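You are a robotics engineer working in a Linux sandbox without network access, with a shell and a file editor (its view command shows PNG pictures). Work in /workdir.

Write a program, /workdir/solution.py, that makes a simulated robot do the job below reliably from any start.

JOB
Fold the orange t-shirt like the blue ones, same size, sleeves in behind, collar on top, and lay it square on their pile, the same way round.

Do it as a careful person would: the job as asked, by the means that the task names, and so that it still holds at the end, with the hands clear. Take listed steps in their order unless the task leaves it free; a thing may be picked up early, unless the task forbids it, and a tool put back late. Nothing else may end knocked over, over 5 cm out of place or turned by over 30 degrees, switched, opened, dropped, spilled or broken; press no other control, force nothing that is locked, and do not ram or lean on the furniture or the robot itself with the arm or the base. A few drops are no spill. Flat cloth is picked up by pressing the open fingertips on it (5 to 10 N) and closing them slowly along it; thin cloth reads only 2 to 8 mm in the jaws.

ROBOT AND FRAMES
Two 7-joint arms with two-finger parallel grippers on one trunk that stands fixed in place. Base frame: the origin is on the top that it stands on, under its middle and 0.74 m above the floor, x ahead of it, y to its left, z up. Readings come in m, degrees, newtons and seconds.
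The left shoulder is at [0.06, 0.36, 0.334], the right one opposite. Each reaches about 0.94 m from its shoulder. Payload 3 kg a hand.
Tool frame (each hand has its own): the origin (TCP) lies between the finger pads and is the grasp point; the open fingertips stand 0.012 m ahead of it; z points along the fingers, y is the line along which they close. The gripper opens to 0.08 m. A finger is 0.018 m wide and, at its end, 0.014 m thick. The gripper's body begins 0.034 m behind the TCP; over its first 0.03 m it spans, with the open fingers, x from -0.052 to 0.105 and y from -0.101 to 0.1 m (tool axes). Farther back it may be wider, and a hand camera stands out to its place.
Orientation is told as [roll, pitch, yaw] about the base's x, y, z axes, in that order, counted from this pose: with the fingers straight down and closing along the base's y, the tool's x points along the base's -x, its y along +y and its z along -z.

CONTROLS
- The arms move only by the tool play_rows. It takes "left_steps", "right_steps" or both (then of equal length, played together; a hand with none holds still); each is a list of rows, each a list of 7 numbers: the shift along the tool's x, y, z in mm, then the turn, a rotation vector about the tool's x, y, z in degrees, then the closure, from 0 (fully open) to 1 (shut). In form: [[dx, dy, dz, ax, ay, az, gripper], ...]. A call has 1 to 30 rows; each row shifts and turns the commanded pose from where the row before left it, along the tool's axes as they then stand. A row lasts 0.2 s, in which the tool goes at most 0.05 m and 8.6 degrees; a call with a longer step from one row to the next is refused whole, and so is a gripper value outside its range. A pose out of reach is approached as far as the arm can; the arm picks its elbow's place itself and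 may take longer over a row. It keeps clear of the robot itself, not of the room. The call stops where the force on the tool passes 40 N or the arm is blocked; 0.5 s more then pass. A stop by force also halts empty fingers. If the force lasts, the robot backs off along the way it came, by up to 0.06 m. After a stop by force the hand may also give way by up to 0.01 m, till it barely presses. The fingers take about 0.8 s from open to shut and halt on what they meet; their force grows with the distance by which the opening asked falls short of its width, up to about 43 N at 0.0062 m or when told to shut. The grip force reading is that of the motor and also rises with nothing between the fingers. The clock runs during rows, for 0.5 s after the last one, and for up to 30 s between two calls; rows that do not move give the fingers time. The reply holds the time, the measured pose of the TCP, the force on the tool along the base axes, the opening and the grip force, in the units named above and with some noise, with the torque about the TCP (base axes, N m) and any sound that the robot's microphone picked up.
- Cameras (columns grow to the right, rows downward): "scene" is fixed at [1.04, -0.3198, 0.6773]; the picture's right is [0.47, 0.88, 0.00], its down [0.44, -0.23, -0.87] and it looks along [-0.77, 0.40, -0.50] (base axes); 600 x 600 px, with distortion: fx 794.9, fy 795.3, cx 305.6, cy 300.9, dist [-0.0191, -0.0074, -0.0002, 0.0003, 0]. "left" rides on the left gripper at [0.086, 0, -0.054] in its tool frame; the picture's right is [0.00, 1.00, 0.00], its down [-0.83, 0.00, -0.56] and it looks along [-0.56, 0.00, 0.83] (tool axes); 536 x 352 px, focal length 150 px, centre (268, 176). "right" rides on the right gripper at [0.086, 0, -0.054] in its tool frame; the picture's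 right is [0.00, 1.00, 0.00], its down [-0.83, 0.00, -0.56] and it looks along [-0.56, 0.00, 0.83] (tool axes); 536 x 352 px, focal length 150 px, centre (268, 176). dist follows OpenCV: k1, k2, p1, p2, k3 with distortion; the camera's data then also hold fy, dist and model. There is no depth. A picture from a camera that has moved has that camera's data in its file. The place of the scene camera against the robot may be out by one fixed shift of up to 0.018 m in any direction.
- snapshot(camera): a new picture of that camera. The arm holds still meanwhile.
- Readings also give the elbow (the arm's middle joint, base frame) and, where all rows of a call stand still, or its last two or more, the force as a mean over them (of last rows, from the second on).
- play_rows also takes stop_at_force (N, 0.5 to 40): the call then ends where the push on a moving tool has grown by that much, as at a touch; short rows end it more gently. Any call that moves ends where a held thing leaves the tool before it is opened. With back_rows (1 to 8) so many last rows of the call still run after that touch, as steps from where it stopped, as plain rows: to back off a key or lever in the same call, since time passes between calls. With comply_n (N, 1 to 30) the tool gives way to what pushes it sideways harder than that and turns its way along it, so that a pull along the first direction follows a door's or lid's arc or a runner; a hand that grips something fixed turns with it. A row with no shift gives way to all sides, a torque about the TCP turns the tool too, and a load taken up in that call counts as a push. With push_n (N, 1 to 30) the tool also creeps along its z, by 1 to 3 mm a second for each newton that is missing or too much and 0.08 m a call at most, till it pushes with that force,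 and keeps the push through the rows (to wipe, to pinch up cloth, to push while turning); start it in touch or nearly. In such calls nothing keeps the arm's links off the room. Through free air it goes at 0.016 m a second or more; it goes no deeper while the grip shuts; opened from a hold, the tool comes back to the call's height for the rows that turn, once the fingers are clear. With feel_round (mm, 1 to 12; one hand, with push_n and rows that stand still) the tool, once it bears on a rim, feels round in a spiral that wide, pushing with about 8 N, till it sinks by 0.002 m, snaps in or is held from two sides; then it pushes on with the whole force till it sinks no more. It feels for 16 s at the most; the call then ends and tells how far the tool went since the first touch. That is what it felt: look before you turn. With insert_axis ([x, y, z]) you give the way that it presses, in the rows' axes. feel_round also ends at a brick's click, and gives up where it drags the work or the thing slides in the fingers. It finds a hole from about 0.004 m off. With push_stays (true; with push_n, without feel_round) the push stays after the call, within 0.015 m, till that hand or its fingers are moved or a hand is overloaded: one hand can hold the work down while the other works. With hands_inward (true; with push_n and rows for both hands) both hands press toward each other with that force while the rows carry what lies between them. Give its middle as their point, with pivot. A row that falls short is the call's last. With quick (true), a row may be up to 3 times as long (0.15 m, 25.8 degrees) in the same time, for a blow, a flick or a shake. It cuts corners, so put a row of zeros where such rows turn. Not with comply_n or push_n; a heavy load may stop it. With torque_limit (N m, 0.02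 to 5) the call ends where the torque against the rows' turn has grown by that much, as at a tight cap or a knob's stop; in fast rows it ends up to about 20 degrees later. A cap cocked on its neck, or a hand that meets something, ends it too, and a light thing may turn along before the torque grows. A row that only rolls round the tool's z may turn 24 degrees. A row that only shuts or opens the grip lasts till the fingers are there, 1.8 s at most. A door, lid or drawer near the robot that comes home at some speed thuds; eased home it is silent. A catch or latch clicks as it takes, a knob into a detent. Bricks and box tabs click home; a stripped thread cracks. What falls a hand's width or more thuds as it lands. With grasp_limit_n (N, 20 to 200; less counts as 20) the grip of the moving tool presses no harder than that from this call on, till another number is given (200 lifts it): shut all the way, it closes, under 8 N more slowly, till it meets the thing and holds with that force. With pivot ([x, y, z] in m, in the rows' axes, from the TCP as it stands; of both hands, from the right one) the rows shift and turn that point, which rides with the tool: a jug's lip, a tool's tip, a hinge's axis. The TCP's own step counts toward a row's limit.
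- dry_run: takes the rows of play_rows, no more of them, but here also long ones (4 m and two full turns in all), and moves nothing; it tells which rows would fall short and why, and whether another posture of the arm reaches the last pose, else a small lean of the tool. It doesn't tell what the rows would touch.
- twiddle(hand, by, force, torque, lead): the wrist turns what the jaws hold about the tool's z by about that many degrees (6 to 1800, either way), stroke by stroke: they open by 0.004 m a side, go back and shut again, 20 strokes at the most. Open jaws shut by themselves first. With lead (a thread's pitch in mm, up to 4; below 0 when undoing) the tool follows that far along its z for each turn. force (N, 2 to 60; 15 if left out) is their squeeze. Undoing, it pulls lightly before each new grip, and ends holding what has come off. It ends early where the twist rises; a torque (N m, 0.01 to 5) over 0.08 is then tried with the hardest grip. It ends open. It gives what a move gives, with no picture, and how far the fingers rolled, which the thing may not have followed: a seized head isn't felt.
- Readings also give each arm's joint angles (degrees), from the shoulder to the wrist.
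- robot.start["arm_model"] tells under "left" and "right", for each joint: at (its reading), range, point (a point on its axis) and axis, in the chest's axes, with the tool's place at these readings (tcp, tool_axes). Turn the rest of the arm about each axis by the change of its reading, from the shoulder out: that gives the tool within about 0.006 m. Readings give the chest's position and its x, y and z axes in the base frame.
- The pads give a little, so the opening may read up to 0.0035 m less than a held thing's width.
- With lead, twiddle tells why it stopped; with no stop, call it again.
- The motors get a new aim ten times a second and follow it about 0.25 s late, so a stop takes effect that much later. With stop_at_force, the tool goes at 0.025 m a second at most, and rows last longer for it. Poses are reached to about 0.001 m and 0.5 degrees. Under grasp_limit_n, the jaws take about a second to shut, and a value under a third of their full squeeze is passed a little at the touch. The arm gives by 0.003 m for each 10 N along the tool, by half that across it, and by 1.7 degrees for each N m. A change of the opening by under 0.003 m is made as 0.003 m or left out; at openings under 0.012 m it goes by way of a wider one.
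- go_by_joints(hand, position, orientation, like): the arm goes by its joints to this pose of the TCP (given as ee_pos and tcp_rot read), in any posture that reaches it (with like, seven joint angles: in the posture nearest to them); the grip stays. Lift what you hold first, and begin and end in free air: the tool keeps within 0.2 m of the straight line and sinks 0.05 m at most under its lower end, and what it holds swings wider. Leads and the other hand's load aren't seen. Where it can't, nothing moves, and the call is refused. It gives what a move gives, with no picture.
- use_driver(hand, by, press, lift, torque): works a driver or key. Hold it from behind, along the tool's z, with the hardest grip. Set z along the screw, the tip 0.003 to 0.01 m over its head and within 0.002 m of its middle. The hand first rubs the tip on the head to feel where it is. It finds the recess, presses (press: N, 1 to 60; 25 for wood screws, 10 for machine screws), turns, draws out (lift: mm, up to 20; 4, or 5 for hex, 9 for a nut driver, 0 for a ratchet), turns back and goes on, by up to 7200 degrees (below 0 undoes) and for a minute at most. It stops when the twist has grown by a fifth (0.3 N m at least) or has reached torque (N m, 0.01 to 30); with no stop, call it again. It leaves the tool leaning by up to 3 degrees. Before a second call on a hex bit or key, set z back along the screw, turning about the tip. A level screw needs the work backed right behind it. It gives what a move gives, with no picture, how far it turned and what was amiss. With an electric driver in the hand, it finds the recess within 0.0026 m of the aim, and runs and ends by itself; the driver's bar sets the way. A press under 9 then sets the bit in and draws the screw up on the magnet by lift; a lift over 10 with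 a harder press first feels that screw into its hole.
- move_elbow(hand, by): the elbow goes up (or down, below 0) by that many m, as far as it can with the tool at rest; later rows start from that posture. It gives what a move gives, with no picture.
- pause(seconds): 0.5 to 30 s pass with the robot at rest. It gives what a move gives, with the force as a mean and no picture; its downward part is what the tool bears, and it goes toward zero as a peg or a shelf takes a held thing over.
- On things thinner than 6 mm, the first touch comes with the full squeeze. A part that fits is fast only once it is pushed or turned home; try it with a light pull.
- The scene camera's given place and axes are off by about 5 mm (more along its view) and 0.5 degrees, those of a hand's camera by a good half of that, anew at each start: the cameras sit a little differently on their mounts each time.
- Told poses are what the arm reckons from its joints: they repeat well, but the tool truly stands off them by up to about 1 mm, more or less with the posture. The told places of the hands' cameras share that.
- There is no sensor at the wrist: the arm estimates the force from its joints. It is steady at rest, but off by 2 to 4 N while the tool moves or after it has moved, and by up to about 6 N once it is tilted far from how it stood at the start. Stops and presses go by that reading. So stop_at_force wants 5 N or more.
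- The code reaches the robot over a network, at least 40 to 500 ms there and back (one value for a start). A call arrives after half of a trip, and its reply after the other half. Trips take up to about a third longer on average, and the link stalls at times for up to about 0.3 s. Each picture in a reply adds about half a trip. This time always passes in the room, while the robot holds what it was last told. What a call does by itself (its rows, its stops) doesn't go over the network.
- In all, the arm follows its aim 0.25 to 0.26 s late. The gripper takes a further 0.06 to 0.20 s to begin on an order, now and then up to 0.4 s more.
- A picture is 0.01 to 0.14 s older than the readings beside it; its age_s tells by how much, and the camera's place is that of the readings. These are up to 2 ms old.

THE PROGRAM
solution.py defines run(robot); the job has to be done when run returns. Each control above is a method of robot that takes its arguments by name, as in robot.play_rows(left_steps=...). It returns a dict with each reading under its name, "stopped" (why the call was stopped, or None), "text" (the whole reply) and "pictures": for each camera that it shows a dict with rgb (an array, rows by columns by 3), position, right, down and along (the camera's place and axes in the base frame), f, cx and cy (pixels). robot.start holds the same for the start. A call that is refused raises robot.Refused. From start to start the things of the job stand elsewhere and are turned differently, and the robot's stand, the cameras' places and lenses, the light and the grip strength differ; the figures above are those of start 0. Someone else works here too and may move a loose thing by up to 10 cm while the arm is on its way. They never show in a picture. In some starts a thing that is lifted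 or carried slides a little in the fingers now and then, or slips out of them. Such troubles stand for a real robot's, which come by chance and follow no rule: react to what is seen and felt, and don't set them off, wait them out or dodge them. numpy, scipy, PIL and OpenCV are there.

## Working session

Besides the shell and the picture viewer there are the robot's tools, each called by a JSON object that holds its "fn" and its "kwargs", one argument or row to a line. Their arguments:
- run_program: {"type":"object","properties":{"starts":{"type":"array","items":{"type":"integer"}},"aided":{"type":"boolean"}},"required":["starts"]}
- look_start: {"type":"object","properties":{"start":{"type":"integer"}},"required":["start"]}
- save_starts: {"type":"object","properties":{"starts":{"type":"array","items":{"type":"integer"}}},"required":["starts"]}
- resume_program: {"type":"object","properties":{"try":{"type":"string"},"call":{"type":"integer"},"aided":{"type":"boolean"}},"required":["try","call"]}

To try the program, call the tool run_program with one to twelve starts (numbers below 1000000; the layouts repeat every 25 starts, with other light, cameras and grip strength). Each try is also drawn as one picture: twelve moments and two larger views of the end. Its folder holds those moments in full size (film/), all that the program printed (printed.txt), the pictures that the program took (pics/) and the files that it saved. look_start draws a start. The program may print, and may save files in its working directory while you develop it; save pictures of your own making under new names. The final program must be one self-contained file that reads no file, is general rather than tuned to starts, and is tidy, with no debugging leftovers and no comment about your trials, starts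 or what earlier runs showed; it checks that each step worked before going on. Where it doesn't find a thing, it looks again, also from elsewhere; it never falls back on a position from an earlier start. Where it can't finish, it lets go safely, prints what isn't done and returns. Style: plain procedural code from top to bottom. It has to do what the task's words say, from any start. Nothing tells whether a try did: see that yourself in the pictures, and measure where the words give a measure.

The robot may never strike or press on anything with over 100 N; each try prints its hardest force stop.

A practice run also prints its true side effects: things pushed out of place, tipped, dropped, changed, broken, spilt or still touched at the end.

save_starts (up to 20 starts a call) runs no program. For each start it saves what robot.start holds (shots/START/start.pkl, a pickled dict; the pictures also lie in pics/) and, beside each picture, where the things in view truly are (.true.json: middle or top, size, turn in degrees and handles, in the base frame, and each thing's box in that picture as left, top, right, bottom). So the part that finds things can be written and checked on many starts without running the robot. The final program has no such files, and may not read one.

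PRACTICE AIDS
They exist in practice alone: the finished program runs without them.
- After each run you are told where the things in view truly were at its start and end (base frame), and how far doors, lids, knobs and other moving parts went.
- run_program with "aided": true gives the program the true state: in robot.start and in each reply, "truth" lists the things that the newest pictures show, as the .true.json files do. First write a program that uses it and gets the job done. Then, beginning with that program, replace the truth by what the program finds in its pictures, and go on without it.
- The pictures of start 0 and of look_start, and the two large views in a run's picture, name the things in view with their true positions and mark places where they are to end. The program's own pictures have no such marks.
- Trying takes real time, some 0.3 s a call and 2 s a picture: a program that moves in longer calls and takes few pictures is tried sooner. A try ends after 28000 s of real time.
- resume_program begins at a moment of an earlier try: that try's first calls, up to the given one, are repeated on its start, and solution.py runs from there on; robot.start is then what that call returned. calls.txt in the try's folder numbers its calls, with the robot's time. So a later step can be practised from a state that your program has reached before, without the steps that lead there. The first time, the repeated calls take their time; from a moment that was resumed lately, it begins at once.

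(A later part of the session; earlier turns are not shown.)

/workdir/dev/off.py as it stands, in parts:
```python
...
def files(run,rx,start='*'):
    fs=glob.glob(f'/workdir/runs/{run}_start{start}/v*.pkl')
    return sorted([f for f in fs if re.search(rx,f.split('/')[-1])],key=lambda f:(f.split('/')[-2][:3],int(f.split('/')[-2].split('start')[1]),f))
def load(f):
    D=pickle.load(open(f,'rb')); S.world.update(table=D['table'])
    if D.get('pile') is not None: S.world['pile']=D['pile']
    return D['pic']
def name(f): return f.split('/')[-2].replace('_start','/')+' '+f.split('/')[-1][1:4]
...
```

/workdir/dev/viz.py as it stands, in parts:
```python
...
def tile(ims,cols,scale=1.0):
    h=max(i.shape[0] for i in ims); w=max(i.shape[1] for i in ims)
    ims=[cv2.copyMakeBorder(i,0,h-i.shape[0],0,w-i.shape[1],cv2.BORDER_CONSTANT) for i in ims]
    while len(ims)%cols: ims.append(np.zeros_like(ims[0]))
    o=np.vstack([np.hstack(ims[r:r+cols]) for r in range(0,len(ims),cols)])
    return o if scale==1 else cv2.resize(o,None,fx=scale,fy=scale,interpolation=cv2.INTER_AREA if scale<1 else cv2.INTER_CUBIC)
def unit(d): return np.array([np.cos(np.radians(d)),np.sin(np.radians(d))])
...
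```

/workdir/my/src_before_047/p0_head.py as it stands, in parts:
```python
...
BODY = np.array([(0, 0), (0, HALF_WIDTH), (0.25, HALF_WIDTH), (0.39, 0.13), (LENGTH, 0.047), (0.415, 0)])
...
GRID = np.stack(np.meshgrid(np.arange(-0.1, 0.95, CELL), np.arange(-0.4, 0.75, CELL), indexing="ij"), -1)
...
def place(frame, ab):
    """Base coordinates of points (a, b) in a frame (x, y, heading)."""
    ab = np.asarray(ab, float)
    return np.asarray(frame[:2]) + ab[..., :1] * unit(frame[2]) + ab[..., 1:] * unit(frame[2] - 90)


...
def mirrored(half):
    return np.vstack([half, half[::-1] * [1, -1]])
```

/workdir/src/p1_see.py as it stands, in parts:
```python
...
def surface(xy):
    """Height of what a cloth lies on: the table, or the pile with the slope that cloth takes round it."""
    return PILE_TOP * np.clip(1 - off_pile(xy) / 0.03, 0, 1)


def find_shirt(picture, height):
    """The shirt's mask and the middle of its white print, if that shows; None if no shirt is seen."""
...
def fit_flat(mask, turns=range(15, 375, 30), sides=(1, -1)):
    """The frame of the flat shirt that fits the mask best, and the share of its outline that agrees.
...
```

```bash
cd /workdir; for f in dev/sum.py dev/seq.py dev/close.py dev/brief.sh dev/ed.py dev/off.py dev/mk.py dev/elb.sh dev/ab.py my/t6.py src/x8.py; do echo "=== $f"; cat $f; done; ls runs | tail -15; nproc
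```

```text
=== dev/sum.py
import sys,re,glob,ast,numpy as np
def nums(s): return [float(x) for x in re.findall(r'-?\d+\.?\d*(?:e-?\d+)?|nan',s.replace('float64',''))]
mm=lambda v:' '.join('nan' if x!=x else '%d'%round(x*1000) for x in v)
for d in sorted(glob.glob(f'/workdir/runs/{sys.argv[1]}_start*'),key=lambda d:int(d.split('start')[-1])):
    if sys.argv[2:] and d.split('start')[-1] not in sys.argv[2:]: continue
    out=[d.split('start')[-1]+':']
    for l in open(d+'/log.txt'):
        n=nums(l)
        if l.startswith('lane'): out.append(l.split()[2][0]+'%d'%(100*n[-1]))
        elif l.startswith('near edge'): out.append('near[%s]'%mm([n[0],n[3]]))
        elif l.startswith('edges'): out.append('w[%s]'%mm((np.array(n[:5])+n[5:])[[0,2,3]]))
        elif l.startswith('crease'): out.append('c[%s]'%mm(n[:2]+n[4:]))
        elif l.startswith('final crease'): out.append('f[%s]'%mm(n))
        elif l.startswith('MISSED'): out.append('MISS')
        elif l.startswith('END'): out.append('END proud[%s] turn %d size[%s] out %s print[%s]'%(mm(n[:4]),n[6],mm(n[7:9]),mm(n[9:10]),mm(n[10:12]))+(' '+' '.join('%.2f'%x for x in n[12:]) if n[12:] else ''))
        elif l.startswith('RESULT'): out.append('=> '+l[7:].strip()[:45]+' |')
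    print(*out)
=== dev/seq.py
import sys,os; sys.path.insert(0,'/workdir/dev')
from off import *
from viz import frame as vframe, tile
run,start,rx=sys.argv[1:4]; res=float(os.environ.get('RES',0.0015)); cols=int(os.environ.get('COLS',6))
u0,u1,v0,v1=[float(x) for x in os.environ.get('WIN','0.03,0.36,-0.43,0.08').split(',')]
ims=[]
for f in files(run,rx,start):
    p=pickle.load(open(f,'rb'))['pic']; w=int((u1-u0)/res); h=int((v1-v0)/res)
    if 'scene' in f:
        c=[int(x) for x in os.environ.get('CROP','100,400,100,560').split(',')]
        im=cv2.resize(p['rgb'][c[2]:c[3],c[0]:c[1],::-1],(w,h),interpolation=cv2.INTER_AREA)
    else:
        im=np.ascontiguousarray(vframe(p,(u0+u1)/2*unit(45),135,v0,v1,(u1-u0)/2,res,float(os.environ.get('Z',0.008)),0))
        for gu in np.arange(np.ceil(u0/0.05)*0.05,u1,0.05):
            for gv in np.arange(np.ceil(v0/0.05)*0.05,v1,0.05):
                cv2.drawMarker(im,(int(round((gu-u0)/res)),int(round((v1-gv)/res))),(255,255,255),cv2.MARKER_CROSS,3,1)
    im=np.ascontiguousarray(im); cv2.putText(im,f.split('/')[-1][5:-4],(4,14),0,0.45,(255,255,255),1); ims.append(im)
cv2.imwrite('/workdir/my/a.png',tile(ims,cols))
=== dev/close.py
import sys,os,re,pickle
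sys.path.insert(0,'/workdir/dev')
from viz import *
# close.py run tagregex size cols [starts] : close-ups centred on the orange (maps) or crops (scene)
run,rx,size,mc=sys.argv[1],sys.argv[2],int(sys.argv[3]),int(sys.argv[4])
dirs=[f'/workdir/runs/{run}_start{s}' for s in sys.argv[5:]] or sorted(glob.glob(f'/workdir/runs/{run}_start*'),key=lambda d:int(d.split('start')[-1]))
H=float(os.environ.get('H',0.17)); ims=[]
for d in dirs:
    fs=[f for f in sorted(glob.glob(d+'/v*.pkl')) if re.search(rx,os.path.basename(f))]
    if os.environ.get('SEL'): fs=eval('fs[%s]'%os.environ['SEL'])
    row=[]
    for f in fs:
        D=pickle.load(open(f,'rb')); p=D['pic']
        if 'scene' in f or 'raw' in f:
            c=[int(x) for x in os.environ.get('CROP','0,600,0,600').split(',')]
            im=p['rgb'][...,::-1]
            if 'scene' in f: im=im[c[2]:c[3],c[0]:c[1]]
            im=cv2.resize(im,(size,int(size*im.shape[0]/im.shape[1])),interpolation=cv2.INTER_AREA)
        else:
            end='end' in f; z=0.055 if end else 0.01
            if end: O,T=D['pile']['frame'][:2],D['pile']['frame'][2]
            else:
                T=135; big=frame(p,np.array([0.35,0.05]),T,-0.35,0.35,0.35,0.005,z,0).astype(float)
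                m=(big[...,2]>1.35*big[...,1])&(big[...,2]>1.9*big[...,0]); r,c=np.nonzero(m)
                O=np.array([0.35,0.05])+(0.35-(r.min()+r.max())/2*0.005)*unit(135)+((c.min()+c.max())/2*0.005-0.35)*unit(45)
            res=2*H/size; im=np.ascontiguousarray(frame(p,O,T,-H,H,H,res,z,0))
            if end:
                w,l=0.189/2/res,0.229/2/res; cv2.rectangle(im,(int(size/2-w),int(size/2-l)),(int(size/2+w),int(size/2+l)),(255,255,255),1)
        im=np.ascontiguousarray(im); cv2.putText(im,d.split('_')[-1][5:]+' '+os.path.basename(f)[1:-4],(4,14),0,0.45,(255,255,255),1); row.append(im)
    if not os.environ.get('FLOW') and row:
        while len(row)%mc: row.append(np.zeros_like(row[0]))
    ims+=row
cv2.imwrite('/workdir/my/a.png',tile(ims,mc))
=== dev/brief.sh
#!/bin/bash
# brief.sh RUN regex [starts]
run=$1; rx=$2; shift 2
for d in $( [ $# -gt 0 ] && for s in "$@"; do echo runs/${run}_start$s; done || ls -dv runs/${run}_start* ); do echo "== ${d##*_}"; grep -E "$rx" $d/log.txt | sed 's/np.float64//g' | cut -c1-${W:-170}; done
=== dev/ed.py
def sub(p,old,new):
    p='/workdir/src/'+p; s=open(p).read(); assert s.count(old)==1,(p,old,s.count(old)); open(p,'w').write(s.replace(old,new))
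def between(p,a,b,new):
    p='/workdir/src/'+p; s=open(p).read(); i=s.index(a); j=s.index(b,i) if b else len(s); open(p,'w').write(s[:i]+new+s[j:])
=== dev/off.py
import sys,glob,pickle,re,numpy as np,cv2
sys.path.insert(0,'/workdir')
import solution as S
from solution import *
S.log=lambda *a:None
def files(run,rx,start='*'):
    fs=glob.glob(f'/workdir/runs/{run}_start{start}/v*.pkl')
    return sorted([f for f in fs if re.search(rx,f.split('/')[-1])],key=lambda f:(f.split('/')[-2][:3],int(f.split('/')[-2].split('start')[1]),f))
def load(f):
    D=pickle.load(open(f,'rb')); S.world.update(table=D['table'])
    if D.get('pile') is not None: S.world['pile']=D['pile']
    return D['pic']
def name(f): return f.split('/')[-2].replace('_start','/')+' '+f.split('/')[-1][1:4]
np.set_printoptions(precision=3,suppress=True,linewidth=200)
=== dev/mk.py
import sys,pickle,glob,subprocess,numpy as np
# mk.py RUNDIR tag expfile : builds solution.py for a resume; prints the call number of that picture
d,tag,exp=sys.argv[1:4]; k=int(sys.argv[4]) if len(sys.argv)>4 else 0
f=sorted(glob.glob(f'/workdir/runs/{d}/v*{tag}.pkl'))[k]; D=pickle.load(open(f,'rb')); n=int(f.split('/v')[-1][:3])
snaps=[l.split()[0] for l in open(f'/workdir/runs/{d}/calls.txt') if 'snapshot' in l]
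p=D['pile']
head=f'''
def resume(robot):
    world.clear()
    world.update(robot=robot, reply=robot.pause(seconds=0.5), table=np.array({D['table'].tolist()}))
    world["pile"] = dict(frame=np.array({p['frame'].tolist()}), length={float(p['length'])}, width={float(p['width'])})
    for hand, yaw in zip(HANDS, (-90, 90)):
        world[hand] = np.r_[0, 0, 0, yaw, 0, 0, max(0, closure(world["reply"][hand + "_opening"]))]
        take_measured_pose(hand)


def finish():
    world["tag"] = "end"
    picture = look("left", world["pile"]["frame"][:2], 0.4)
    rgb, seen = redraw(picture, 0.052)
    f, l, w = box(largest(is_orange(rgb) & seen), world["pile"]["frame"][2])
    log("END", local(world["pile"]["frame"], f[:2]), f[2] - world["pile"]["frame"][2], l, w)
    for t in world["robot"].snapshot(camera="left").get("truth", []):
        log("TRUTH", t)

'''
open('/workdir/src/_exp.py','w').write(head+open('/workdir/src/'+exp).read())
subprocess.run(['/workdir/src/build.sh','_exp.py']); print(f,'call',snaps[n-1])
=== dev/elb.sh
#!/bin/bash
for d in /workdir/runs/$1_start*; do echo -n "${d##*start}:$(grep -oE 'elb [0-9.]+' $d/log.txt | sort | tail -1 | cut -c5-)/$(grep -c ^ELBOW $d/log.txt) "; done; echo
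=== dev/ab.py
import sys,re,glob
for d in sorted(glob.glob(f'/workdir/runs/{sys.argv[1]}_start*')):
    L=open(d+'/log.txt').read().split('\n'); ctx=''
    for i,l in enumerate(L):
        if re.match(r'STEP|lane|side|draw|half|stack|spots|top|crease|reach',l): ctx=re.sub(r'[\[{].*','',l)[:22]
        if l.startswith('move t'): mv=l
        if l.startswith('ABORT'):
            hs=re.findall(r"\('(\w)', \[([^\]]*)\], \[([^\]]*)\]",mv); j=re.search(r'(elb \S+) j (.*) ap (\S+) (.*)',mv)
            why=re.sub(r"hand out of reach, approached as far as the arm can: row \d+ |the arm |and \S+ degrees|\['|\[\"",'',j.group(4))
            print(d.split('start')[-1],ctx,l[6:],*[f"{h}({','.join('%.2f'%float(x) for x in p.split(','))}|{','.join('%d'%float(x) for x in o.split(','))})" for h,p,o in hs],j.group(1),j.group(2).replace(' ',''),j.group(3),why[:110])
=== my/t6.py
import sys; sys.path.insert(0,'/workdir/dev')
from off import *
run=sys.argv[1]
for d in sorted(glob.glob(f'runs/{run}_start*')):
    s=d.split('start')[-1]; fs=files(run,'first|near',s)
    if len(fs)<2: continue
    out=[]
    for f in (files(run,'spread',s)[-1],fs[0],fs[-1]):
        m=find_shirt(load(f),surface(GRID)+0.004)['mask']
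        fr,ag=fit_flat(m,[135],(1,) if 'spread' not in f else (-1,))
        e=[[side_at(m,fr,a,sd) for a in (0.04,0.2,0.3)] for sd in (-1,1)]
        out.append(' '.join('%d'%(1000*x) for x in e[0])+' far '+' '.join('%d'%(1000*x) for x in e[1][:2]))
    print(s,' | '.join(out),[round(float(l.split()[2]),3) for l in open(d+'/log.txt') if l.startswith('more')])
=== src/x8.py
def run(robot):
    resume(robot)
    world["tag"] = "s0"
    shirt = squared(find_shirt(photo("right"), surface(GRID) + 0.008), 135, 0.41, 0.05)
    for step in (move_out, fold_in_half, turn_round, lay_on_pile):
        if shirt is None:
            break
        log("STEP", step.__name__, world["reply"]["clock"])
        shirt = step(shirt)
LAYS = 9
TILT = 30
SIDE_SHORT = 0.012
LINE_IN = 0.004
HALF_SHORT = 0.005
GAIN = 1.7
ATTEMPTS = 1
051_start40
052_start40
053_start40
054_start40
055_start29
056_start25
056_start26
056_start29
056_start32
056_start33
056_start36
056_start40
056_start43
056_start46
056_start47
2
```

```bash
cd /workdir; python3 dev/sum.py 056; H=0.16 FLOW=1 python3 dev/close.py 056 _end 380 5
```

```text
25: t27 h24 near[102 93] w[172 199 192] c[-240 -261 9 45] c[-233 -186 51 0] f[-177 -192] END proud[3 24 3 17] turn 1 size[220 217] out 8 print[-41 2] => it does not lie neatly on the pile 426.7 |
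26: t25 h44 h29 t43 h30 h33 => the orange shirt could not be spread out 544. |
29: t28 h26 near[87 87] w[160 184 186] c[-284 -250 58 0] c[-230 -229 2 0] f[-204 -219] END proud[-2 14 16 13] turn -1 size[226 207] out 13 print[-29 3] => None 352.6 |
32: t29 h28 near[78 79] w[167 180 178] c[-243 -238 45 37] c[-210 -210 0 0] f[-183 -186] END proud[10 11 12 6] turn -4 size[238 186] out 8 print[-26 12] => None 372.6 |
33: t28 h28 near[106 109] w[180 183 180] c[-230 -246 18 45] c[-220 -231 0 15] f[-207 -203] END proud[2 24 7 4] turn -2 size[221 192] out 14 print[-32 -17] => it does not lie neatly on the pile 384.4 |
36: t30 h28 near[100 97] w[168 175 174] c[-248 -229 45 13] c[-166 -202 0 47] f[-181 -184] END proud[-3 11 8 19] turn 0 size[220 193] out 14 print[-30 -4] => it does not lie neatly on the pile 390.9 |
40: t28 h26 near[62 68] => its first side is not folded in 210.9 |
43: t29 h29 near[74 97] w[152 175 174] c[-260 -248 45 25] c[-232 -217 15 0] f[-185 -194] END proud[13 10 14 4] turn -4 size[241 180] out 11 print[-16 1] => None 471.6 |
46: t26 h28 near[92 82] w[161 180 169] c[-249 -236 45 23] c[-216 -225 3 18] f[-200 -206] END proud[8 0 5 6] turn 0 size[227 178] out 8 print[-31 0] => None 346.2 |
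47: t26 h26 near[79 92] w[160 176 179] c[-254 -234 45 11] c[-175 -219 0 49] f[-188 -185] END proud[-1 21 5 4] turn -1 size[220 198] out 8 print[-36 -3] => it does not lie neatly on the pile 354.6 |
```

View /workdir/my/a.png

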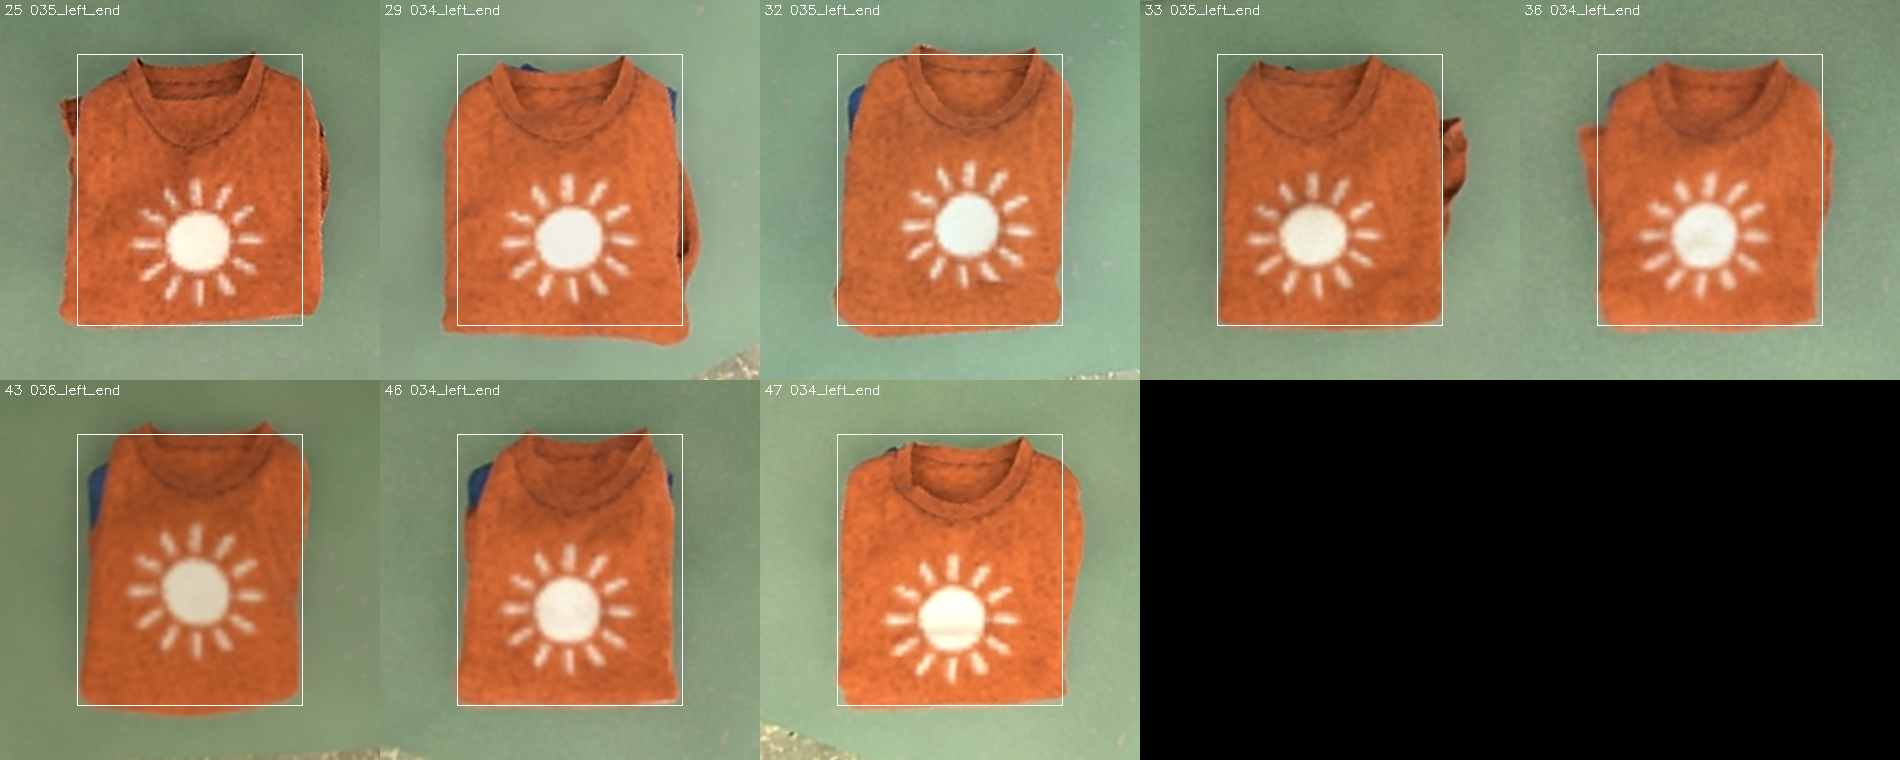

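```bash
cd /workdir; python3 my/t6.py 056; python3 my/t6.py 050; python3 dev/sum.py 050; grep -hE "^(flat fit|near half|side|sleeve|more)" runs/056_start33/log.txt runs/056_start40/log.txt | cut -c1-260
```

```text
25 139 144 221 far 157 124 | 113 84 65 far 140 140 | 102 96 92 far 157 161 [-0.011, 0.002, -0.011, 0.047, 0.002]
29 144 148 232 far 162 158 | 88 84 84 far 154 160 | 87 87 88 far 157 160 [0.009, -0.015, -0.001, 0.01]
32 140 138 198 far 162 149 | 76 75 66 far 162 161 | 78 83 77 far 162 162 [-0.011, -0.001, 0.006, 0.015, 0.007]
33 138 145 181 far 170 152 | 103 98 99 far 164 152 | 106 107 108 far 163 152 [-0.002, 0.012, 0.01, 0.017, 0.011]
36 142 146 231 far 164 140 | 108 93 83 far 146 140 | 100 97 97 far 164 160 [-0.011, 0.008, -0.007, -0.017]
40 145 152 194 far 151 136 | 61 54 54 far 161 158 | 62 63 67 far 163 159 [0.034, 0.017, 0.0, -0.005]
43 149 150 180 far 145 146 | 74 82 86 far 154 156 | 74 90 99 far 162 164 [0.003, -0.004, 0.014, -0.004, -0.001]
46 140 148 196 far 160 147 | 96 82 70 far 151 152 | 92 88 82 far 158 163 [-0.023, -0.003, 0.008, -0.006]
47 150 154 215 far 150 131 | 87 75 63 far 151 151 | 79 88 91 far 164 160 [-0.001, -0.007, 0.008, -0.008]
25 147 152 228 far 163 117 | 82 68 60 far 171 143 | 91 82 75 far 164 158 [-0.012, 0.007, -0.007, 0.009]
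26 142 136 168 far 111 129 | 43 49 53 far 142 155 | 58 80 99 far 154 158 [0.031, -0.006, -0.019]
29 156 160 221 far 147 120 | 82 68 62 far 145 132 | 79 76 72 far 152 157 [-0.009, -0.013, 0.013, 0.002]
32 139 146 158 far 119 139 | 56 56 53 far 147 156 | 52 66 69 far 148 158 [0.035, -0.031, -0.005]
33 155 152 218 far 143 104 | 90 58 44 far 141 134 | 79 86 93 far 159 162 [-0.006, 0.001, 0.004, 0.008]
36 148 155 239 far 145 129 | 95 79 77 far 146 142 | 95 90 95 far 153 163 [-0.008, 0.004, 0.003, -0.016]
40 141 149 237 far 153 152 | 74 76 77 far 156 159 | 75 80 78 far 159 160 [-0.004, 0.015, -0.005, 0.003, -0.021]
42 146 149 222 far 165 165 | 67 84 85 far 162 164 | 76 87 87 far 162 165 [-0.022, -0.02, 0.002, -0.007]
46 154 154 228 far 153 134 | 98 76 68 far 144 141 | 87 79 78 far 156 160 [-0.023, -0.009, 0.025, -0.003, 0.002]
47 139 148 232 far 155 135 | 105 80 67 far 146 144 | 95 89 83 far 156 156 [-0.012, 0.009, 0.008, -0.018]
25: t27 h27 near[91 77] w[181 188 177] c[-239 -223 -51 13383] f[-210 -216] => it does not lie neatly on the pile 355.7 |
26: t24 h20 h33 h24 near[57 102] near[58 97] => its first side is not folded in 388.2 |
29: t30 h20 near[79 72] w[178 169 169] => it is not folded in half 243.4 |
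32: t29 h20 h20 near[59 64] near[52 67] => its first side is not folded in 267.6 |
33: t28 h25 near[79 94] w[176 182 197] c[-226 -214 -64 10262] f[-210 -210] END proud[0 6 7 13] turn 0 size[215 194] out 12 print[-38 1] => None 372.1 |
36: t30 h25 near[95 97] w[188 180 184] c[-209 -218 -75 -7113] f[-214 -221] => it does not lie neatly on the pile 309.9 |
40: t28 h27 near[75 78] w[171 167 168] c[-236 -221 -56 12827] f[-195 -210] END proud[-21 10 16 13] turn 2 size[206 193] out 13 print[-33 23] => None 425.0 |
42: t28 h27 near[76 85] w[157 187 182] c[-237 -229 -39 6841] f[-211 -215] END proud[9 8 13 3] turn -2 size[226 186] out 9 print[-24 12] => None 356.4 |
46: t26 h24 h33 h27 s33 h28 near[87 79] w[179 177 177] c[-243 -228 -37 12827] f[-203 -216] END proud[0 5 7 6] turn 0 size[223 188] out 10 print[-28 10] => None 537.3 |
47: t25 h23 near[101 90] near[95 86] w[187 173 172] c[-235 -240 -35 -3924] f[-216 -214] END proud[-1 10 6 21] turn 2 size[224 199] out 12 print[-34 0] => it does not lie neatly on the pile 361.3 |
flat fit [0.267, -0.188, 86.512, 0.911, 0.918] 0.0 74.72
flat fit [0.173, -0.203, 36.918, 0.9, 0.9] 0.109 31.611
flat fit [0.471, -0.068, 134.327, 0.948, 0.982] 0.916 1.872
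flat fit [0.46, -0.076, 133.965, 0.952, 0.9] 0.952 0.834
near half [0.46, -0.076, 133.965] 0.952
sleeve -1 0.19 [0.293, -0.17]
side -1 {'l': 0.089, 'r': 0.084} {'l': [0.135, 0.016, 0.014, -46.035, 0.0, 0.0, 0.5], 'r': [0.348, -0.139, 0.014, 133.965, 0.0, 0.0, 0.5]}
more left -0.002 [0.293, -0.032]
more right 0.012 [0.033, -0.067]
flat fit [0.379, -0.145, 132.654, 0.937, 1.029] 1.0 0.458
side 1 {'r': 0.07} {'r': [0.471, -0.024, 0.014, 132.654, 0.0, 0.0, 0.5]}
more right 0.01 [0.027, 0.014]
sleeve 1 0.214 [0.266, 0.194]
side 1 {'r': 0.07} {'r': [0.342, 0.182, 0.056, 132.654, 0.0, 0.0, 0.5]}
more right 0.017 [0.266, -0.031]
more right 0.011 [0.266, -0.048]
flat fit [0.373, -0.049, 104.114, 0.91, 0.926] 0.0 77.285
flat fit [0.292, -0.075, 40.048, 0.9, 0.9] 0.213 30.833
flat fit [0.456, -0.043, 133.769, 0.91, 0.923] 0.936 2.065
flat fit [0.456, -0.041, 133.114, 0.922, 0.938] 0.968 0.964
near half [0.456, -0.041, 133.114] 0.968
sleeve -1 0.198 [0.279, -0.178]
side -1 {'l': 0.09, 'r': 0.085} {'l': [0.136, 0.041, 0.014, -46.886, 0.0, 0.0, 0.5], 'r': [0.343, -0.109, 0.014, 133.114, 0.0, 0.0, 0.5]}
more left 0.034 [0.279, -0.026]
more left 0.017 [0.279, 0.008]
more left 0.0 [0.279, 0.025]
more right -0.005 [0.028, -0.066]
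flat fit [0.379, -0.136, 133.525, 0.918, 1.011] 1.0 0.809
```

```bash
cd /workdir; cat > my/t7.py <<'E'
import sys; sys.path.insert(0,'/workdir/dev')
from off import *
from viz import frame as vframe, tile
run=sys.argv[1]; ims=[]; res=0.0016
u0,u1,v0,v1=0.0,0.56,-0.43,0.1
for s in sys.argv[2:]:
    fs=files(run,'first|near',s)
    for f in (files(run,'spread',s)[-1],fs[0],fs[-1]):
        p=load(f); m=find_shirt(p,surface(GRID)+0.004)['mask']
        fr,ag=fit_flat(m,[135],(1,) if 'spread' not in f else (-1,))
        im=np.ascontiguousarray(vframe(p,(u0+u1)/2*unit(45),135,v0,v1,(u1-u0)/2,res,0.004,0))
        px=lambda xy:np.int32(np.c_[(xy@unit(45)-u0)/res,(v1-xy@unit(135))/res].round())
        cv2.polylines(im,[px(place(fr,mirrored(BODY)))],True,(255,255,255),1)
        for b in (0,-0.08): cv2.polylines(im,[px(place(fr,[(0,b),(0.42,b)]))],False,(255,255,0),1)
        cv2.putText(im,name(f),(4,14),0,0.45,(255,255,255),1); ims.append(im)
cv2.imwrite('/workdir/my/a.png',tile(ims,6))
E
python3 my/t7.py 056 25 33 36 40 43 47
```

```text
(no output)
```

View /workdir/my/a.png

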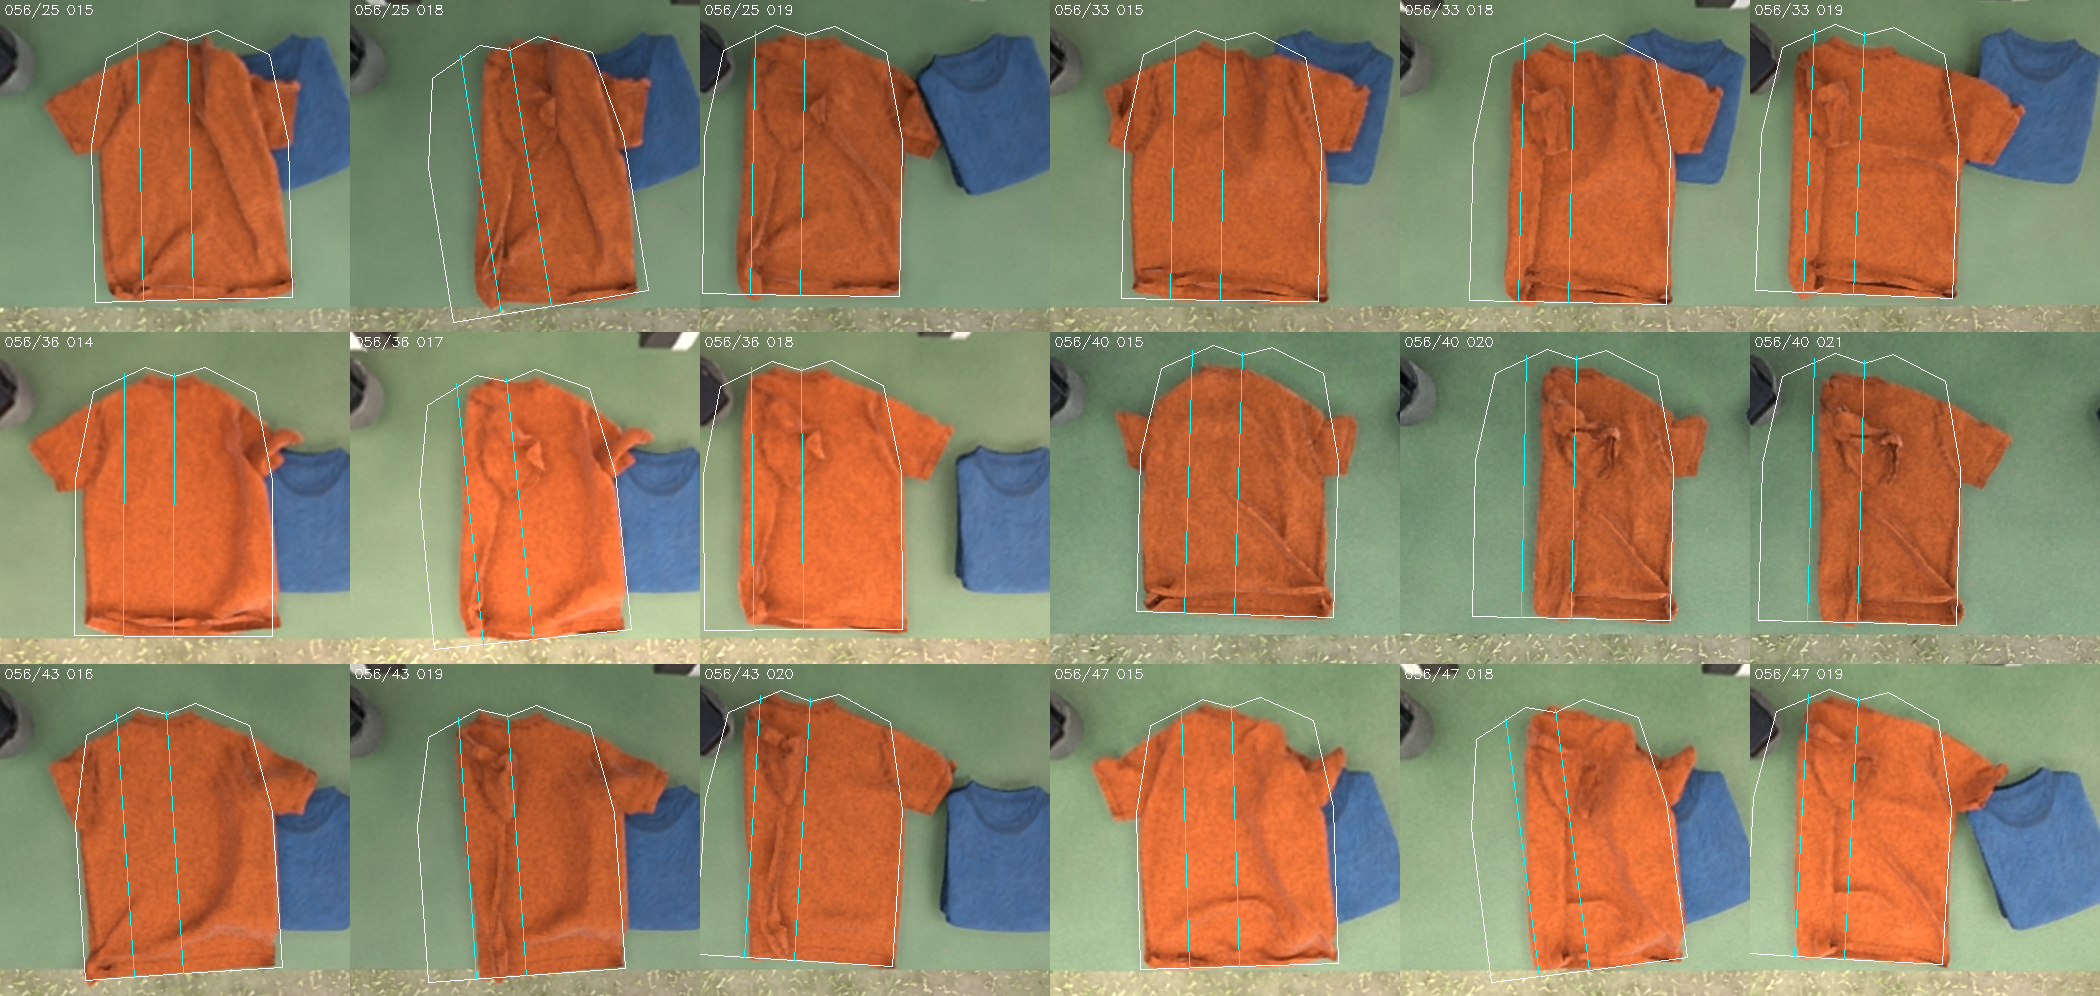

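```bash
cd /workdir; WIN=0.0,0.66,-0.45,0.2 RES=0.002 COLS=4 python3 dev/seq.py 056 26 spread; grep -E "^(spots|lane|pull|shirt|choices|MISS|near half)" runs/056_start26/log.txt | cut -c1-150
```

```text
shirt 0.035 None [0.331, 0.196, 244.868] 0.0
choices [0.267, 0.172, -0.062, 0.276, 0.184] [0.247, 0.172, -0.062, 0.332, 0.126] [0.243, 0.298, -0.058, 0.276, 0.184]
spots [0.172, -0.062] [0.276, 0.184] tips {'l': [0.275, 0.162, 0.016, -92.917, -1.018, -19.974, 0.312], 'r': [0.19, -0.025, 0.015, 67.083, -3.894, -9.
pull 0.216 2.121
pull 0.232 1.697
pull 0.248 5.091
pull 0.264 9.405
lane 0.16 tips 0.256
shirt 0.05 None [0.481, -0.012, 213.79] 0.0
choices [1.783, 0.382, 0.034, 0.198, -0.102] [1.53, 0.3, -0.256, 0.49, -0.102] [0.311, 0.224, -0.234, 0.382, 0.034]
spots [0.198, -0.102] [0.382, 0.034] hem None
shirt 0.049 None [0.437, 0.077, 217.177] 0.0
choices [1.731, 0.388, 0.086, 0.164, 0.004] [1.602, 0.172, -0.134, 0.344, 0.124] [1.508, 0.278, -0.178, 0.446, -0.01]
spots [0.164, 0.004] [0.388, 0.086] hem {'l': [0.37, 0.075, 0.014, -159.894, 0.0, 0.0, 0.312], 'r': [0.184, 0.011, 0.015, 20.106, -9.391, -3.438, 0.31
pull 0.216 1.202
pull 0.232 1.98
pull 0.248 1.061
pull 0.264 2.899
pull 0.28 1.414
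pull 0.296 2.192
pull 0.312 2.192
pull 0.328 1.061
pull 0.344 3.748
pull 0.36 1.98
pull 0.376 2.404
pull 0.392 2.263
pull 0.408 2.475
pull 0.424 2.051
pull 0.44 3.748
pull 0.456 6.647
lane 0.354 hem 0.448
shirt 0.069 None [0.32, 0.0, 25.562] 0.54
choices [1.819, 0.258, 0.104, 0.408, -0.14] [1.813, 0.258, 0.104, 0.386, -0.146] [1.762, 0.7, 0.134, 0.382, 0.194]
spots [0.408, -0.14] [0.258, 0.104] hem {'l': [0.275, 0.09, 0.014, -58.419, 0.0, 0.0, 0.312], 'r': [0.402, -0.119, 0.014, 121.581, 0.0, 0.0, 0.312]}
pull 0.255 0.778
pull 0.271 1.202
pull 0.287 5.94
pull 0.303 8.98
lane 0.33 hem 0.295
shirt 0.101 [0.385, 0.104] [0.517, -0.036, 137.874] 0.589
choices [1.87, 0.404, -0.148, 0.608, 0.066] [1.866, 0.43, -0.162, 0.608, 0.066] [0.481, 0.178, 0.248, 0.43, -0.162]
spots [0.404, -0.148] [0.608, 0.066] hem None
shirt 0.099 [0.317, 0.012] [0.46, -0.114, 139.635] 0.713
choices [1.893, 0.352, -0.214, 0.546, 0.012] [1.874, 0.352, -0.214, 0.56, -0.012] [1.857, 0.378, -0.208, 0.546, 0.012]
spots [0.352, -0.214] [0.546, 0.012] hem None
spots [0.352, -0.214] [0.56, -0.012] hem None
spots [0.378, -0.208] [0.546, 0.012] hem None
spots [0.378, -0.208] [0.56, -0.012] hem None
spots [0.56, -0.012] [0.142, 0.176] tips None
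shirt 0.098 [0.291, -0.015] [0.446, -0.123, 143.142] 0.698
choices [1.868, 0.34, -0.22, 0.536, -0.018] [0.453, 0.114, 0.148, 0.536, -0.018] [0.438, 0.114, 0.148, 0.39, -0.192]
spots [0.34, -0.22] [0.536, -0.018] hem None
spots [0.536, -0.018] [0.114, 0.148] tips None
spots [0.39, -0.192] [0.114, 0.148] tips {'l': [0.124, 0.103, 0.016, -50.932, 12.605, -15.528, 0.312], 'r': [0.37, -0.168, 0.014, 129.068, 0.0, 0.0, 0
pull 0.378 0.0
pull 0.394 2.616
pull 0.41 2.616
pull 0.426 4.667
pull 0.442 7.071
lane 0.347 tips 0.434
shirt 0.074 None [0.281, -0.099, 35.823] 0.203
choices [1.734, 0.458, 0.15, 0.238, -0.024] [0.475, 0.67, 0.174, 0.238, -0.024] [0.447, 0.656, 0.134, 0.238, -0.024]
spots [0.238, -0.024] [0.458, 0.15] hem {'l': [0.443, 0.135, 0.056, -141.659, 0.0, 0.0, 0.312], 'r': [0.254, -0.01, 0.014, 38.341, 0.0, 0.0, 0.312]}
pull 0.25 1.697
pull 0.266 0.071
pull 0.282 -0.283
pull 0.298 2.546
pull 0.314 6.718
lane 0.33 hem 0.306
shirt 0.132 [0.45, 0.098] [0.202, 0.194, 338.351] 0.886
choices [2.0, 0.148, 0.068, 0.256, 0.284] [1.813, 0.148, 0.068, 0.256, 0.284] [1.809, 0.148, 0.068, 0.314, 0.3]
spots [0.148, 0.068] [0.256, 0.284] hem None
shirt 0.123 [0.387, 0.046] [0.135, 0.095, 349.01] 0.866
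choices [2.0, 0.104, -0.036, 0.186, 0.198] [1.812, 0.104, -0.036, 0.186, 0.198] [1.801, 0.104, -0.036, 0.414, -0.17]
spots [0.104, -0.036] [0.186, 0.198] hem None
spots [0.104, -0.036] [0.186, 0.198] hem None
spots [0.414, -0.17] [0.104, -0.036] hem {'l': [0.124, -0.042, 0.015, -23.377, 9.179, -3.968, 0.312], 'r': [0.387, -0.154, 0.014, 156.623, 0.0, 0.0, 0
pull 0.297 1.414
pull 0.313 1.273
pull 0.329 4.101
pull 0.345 9.192
lane 0.33 hem 0.337
```

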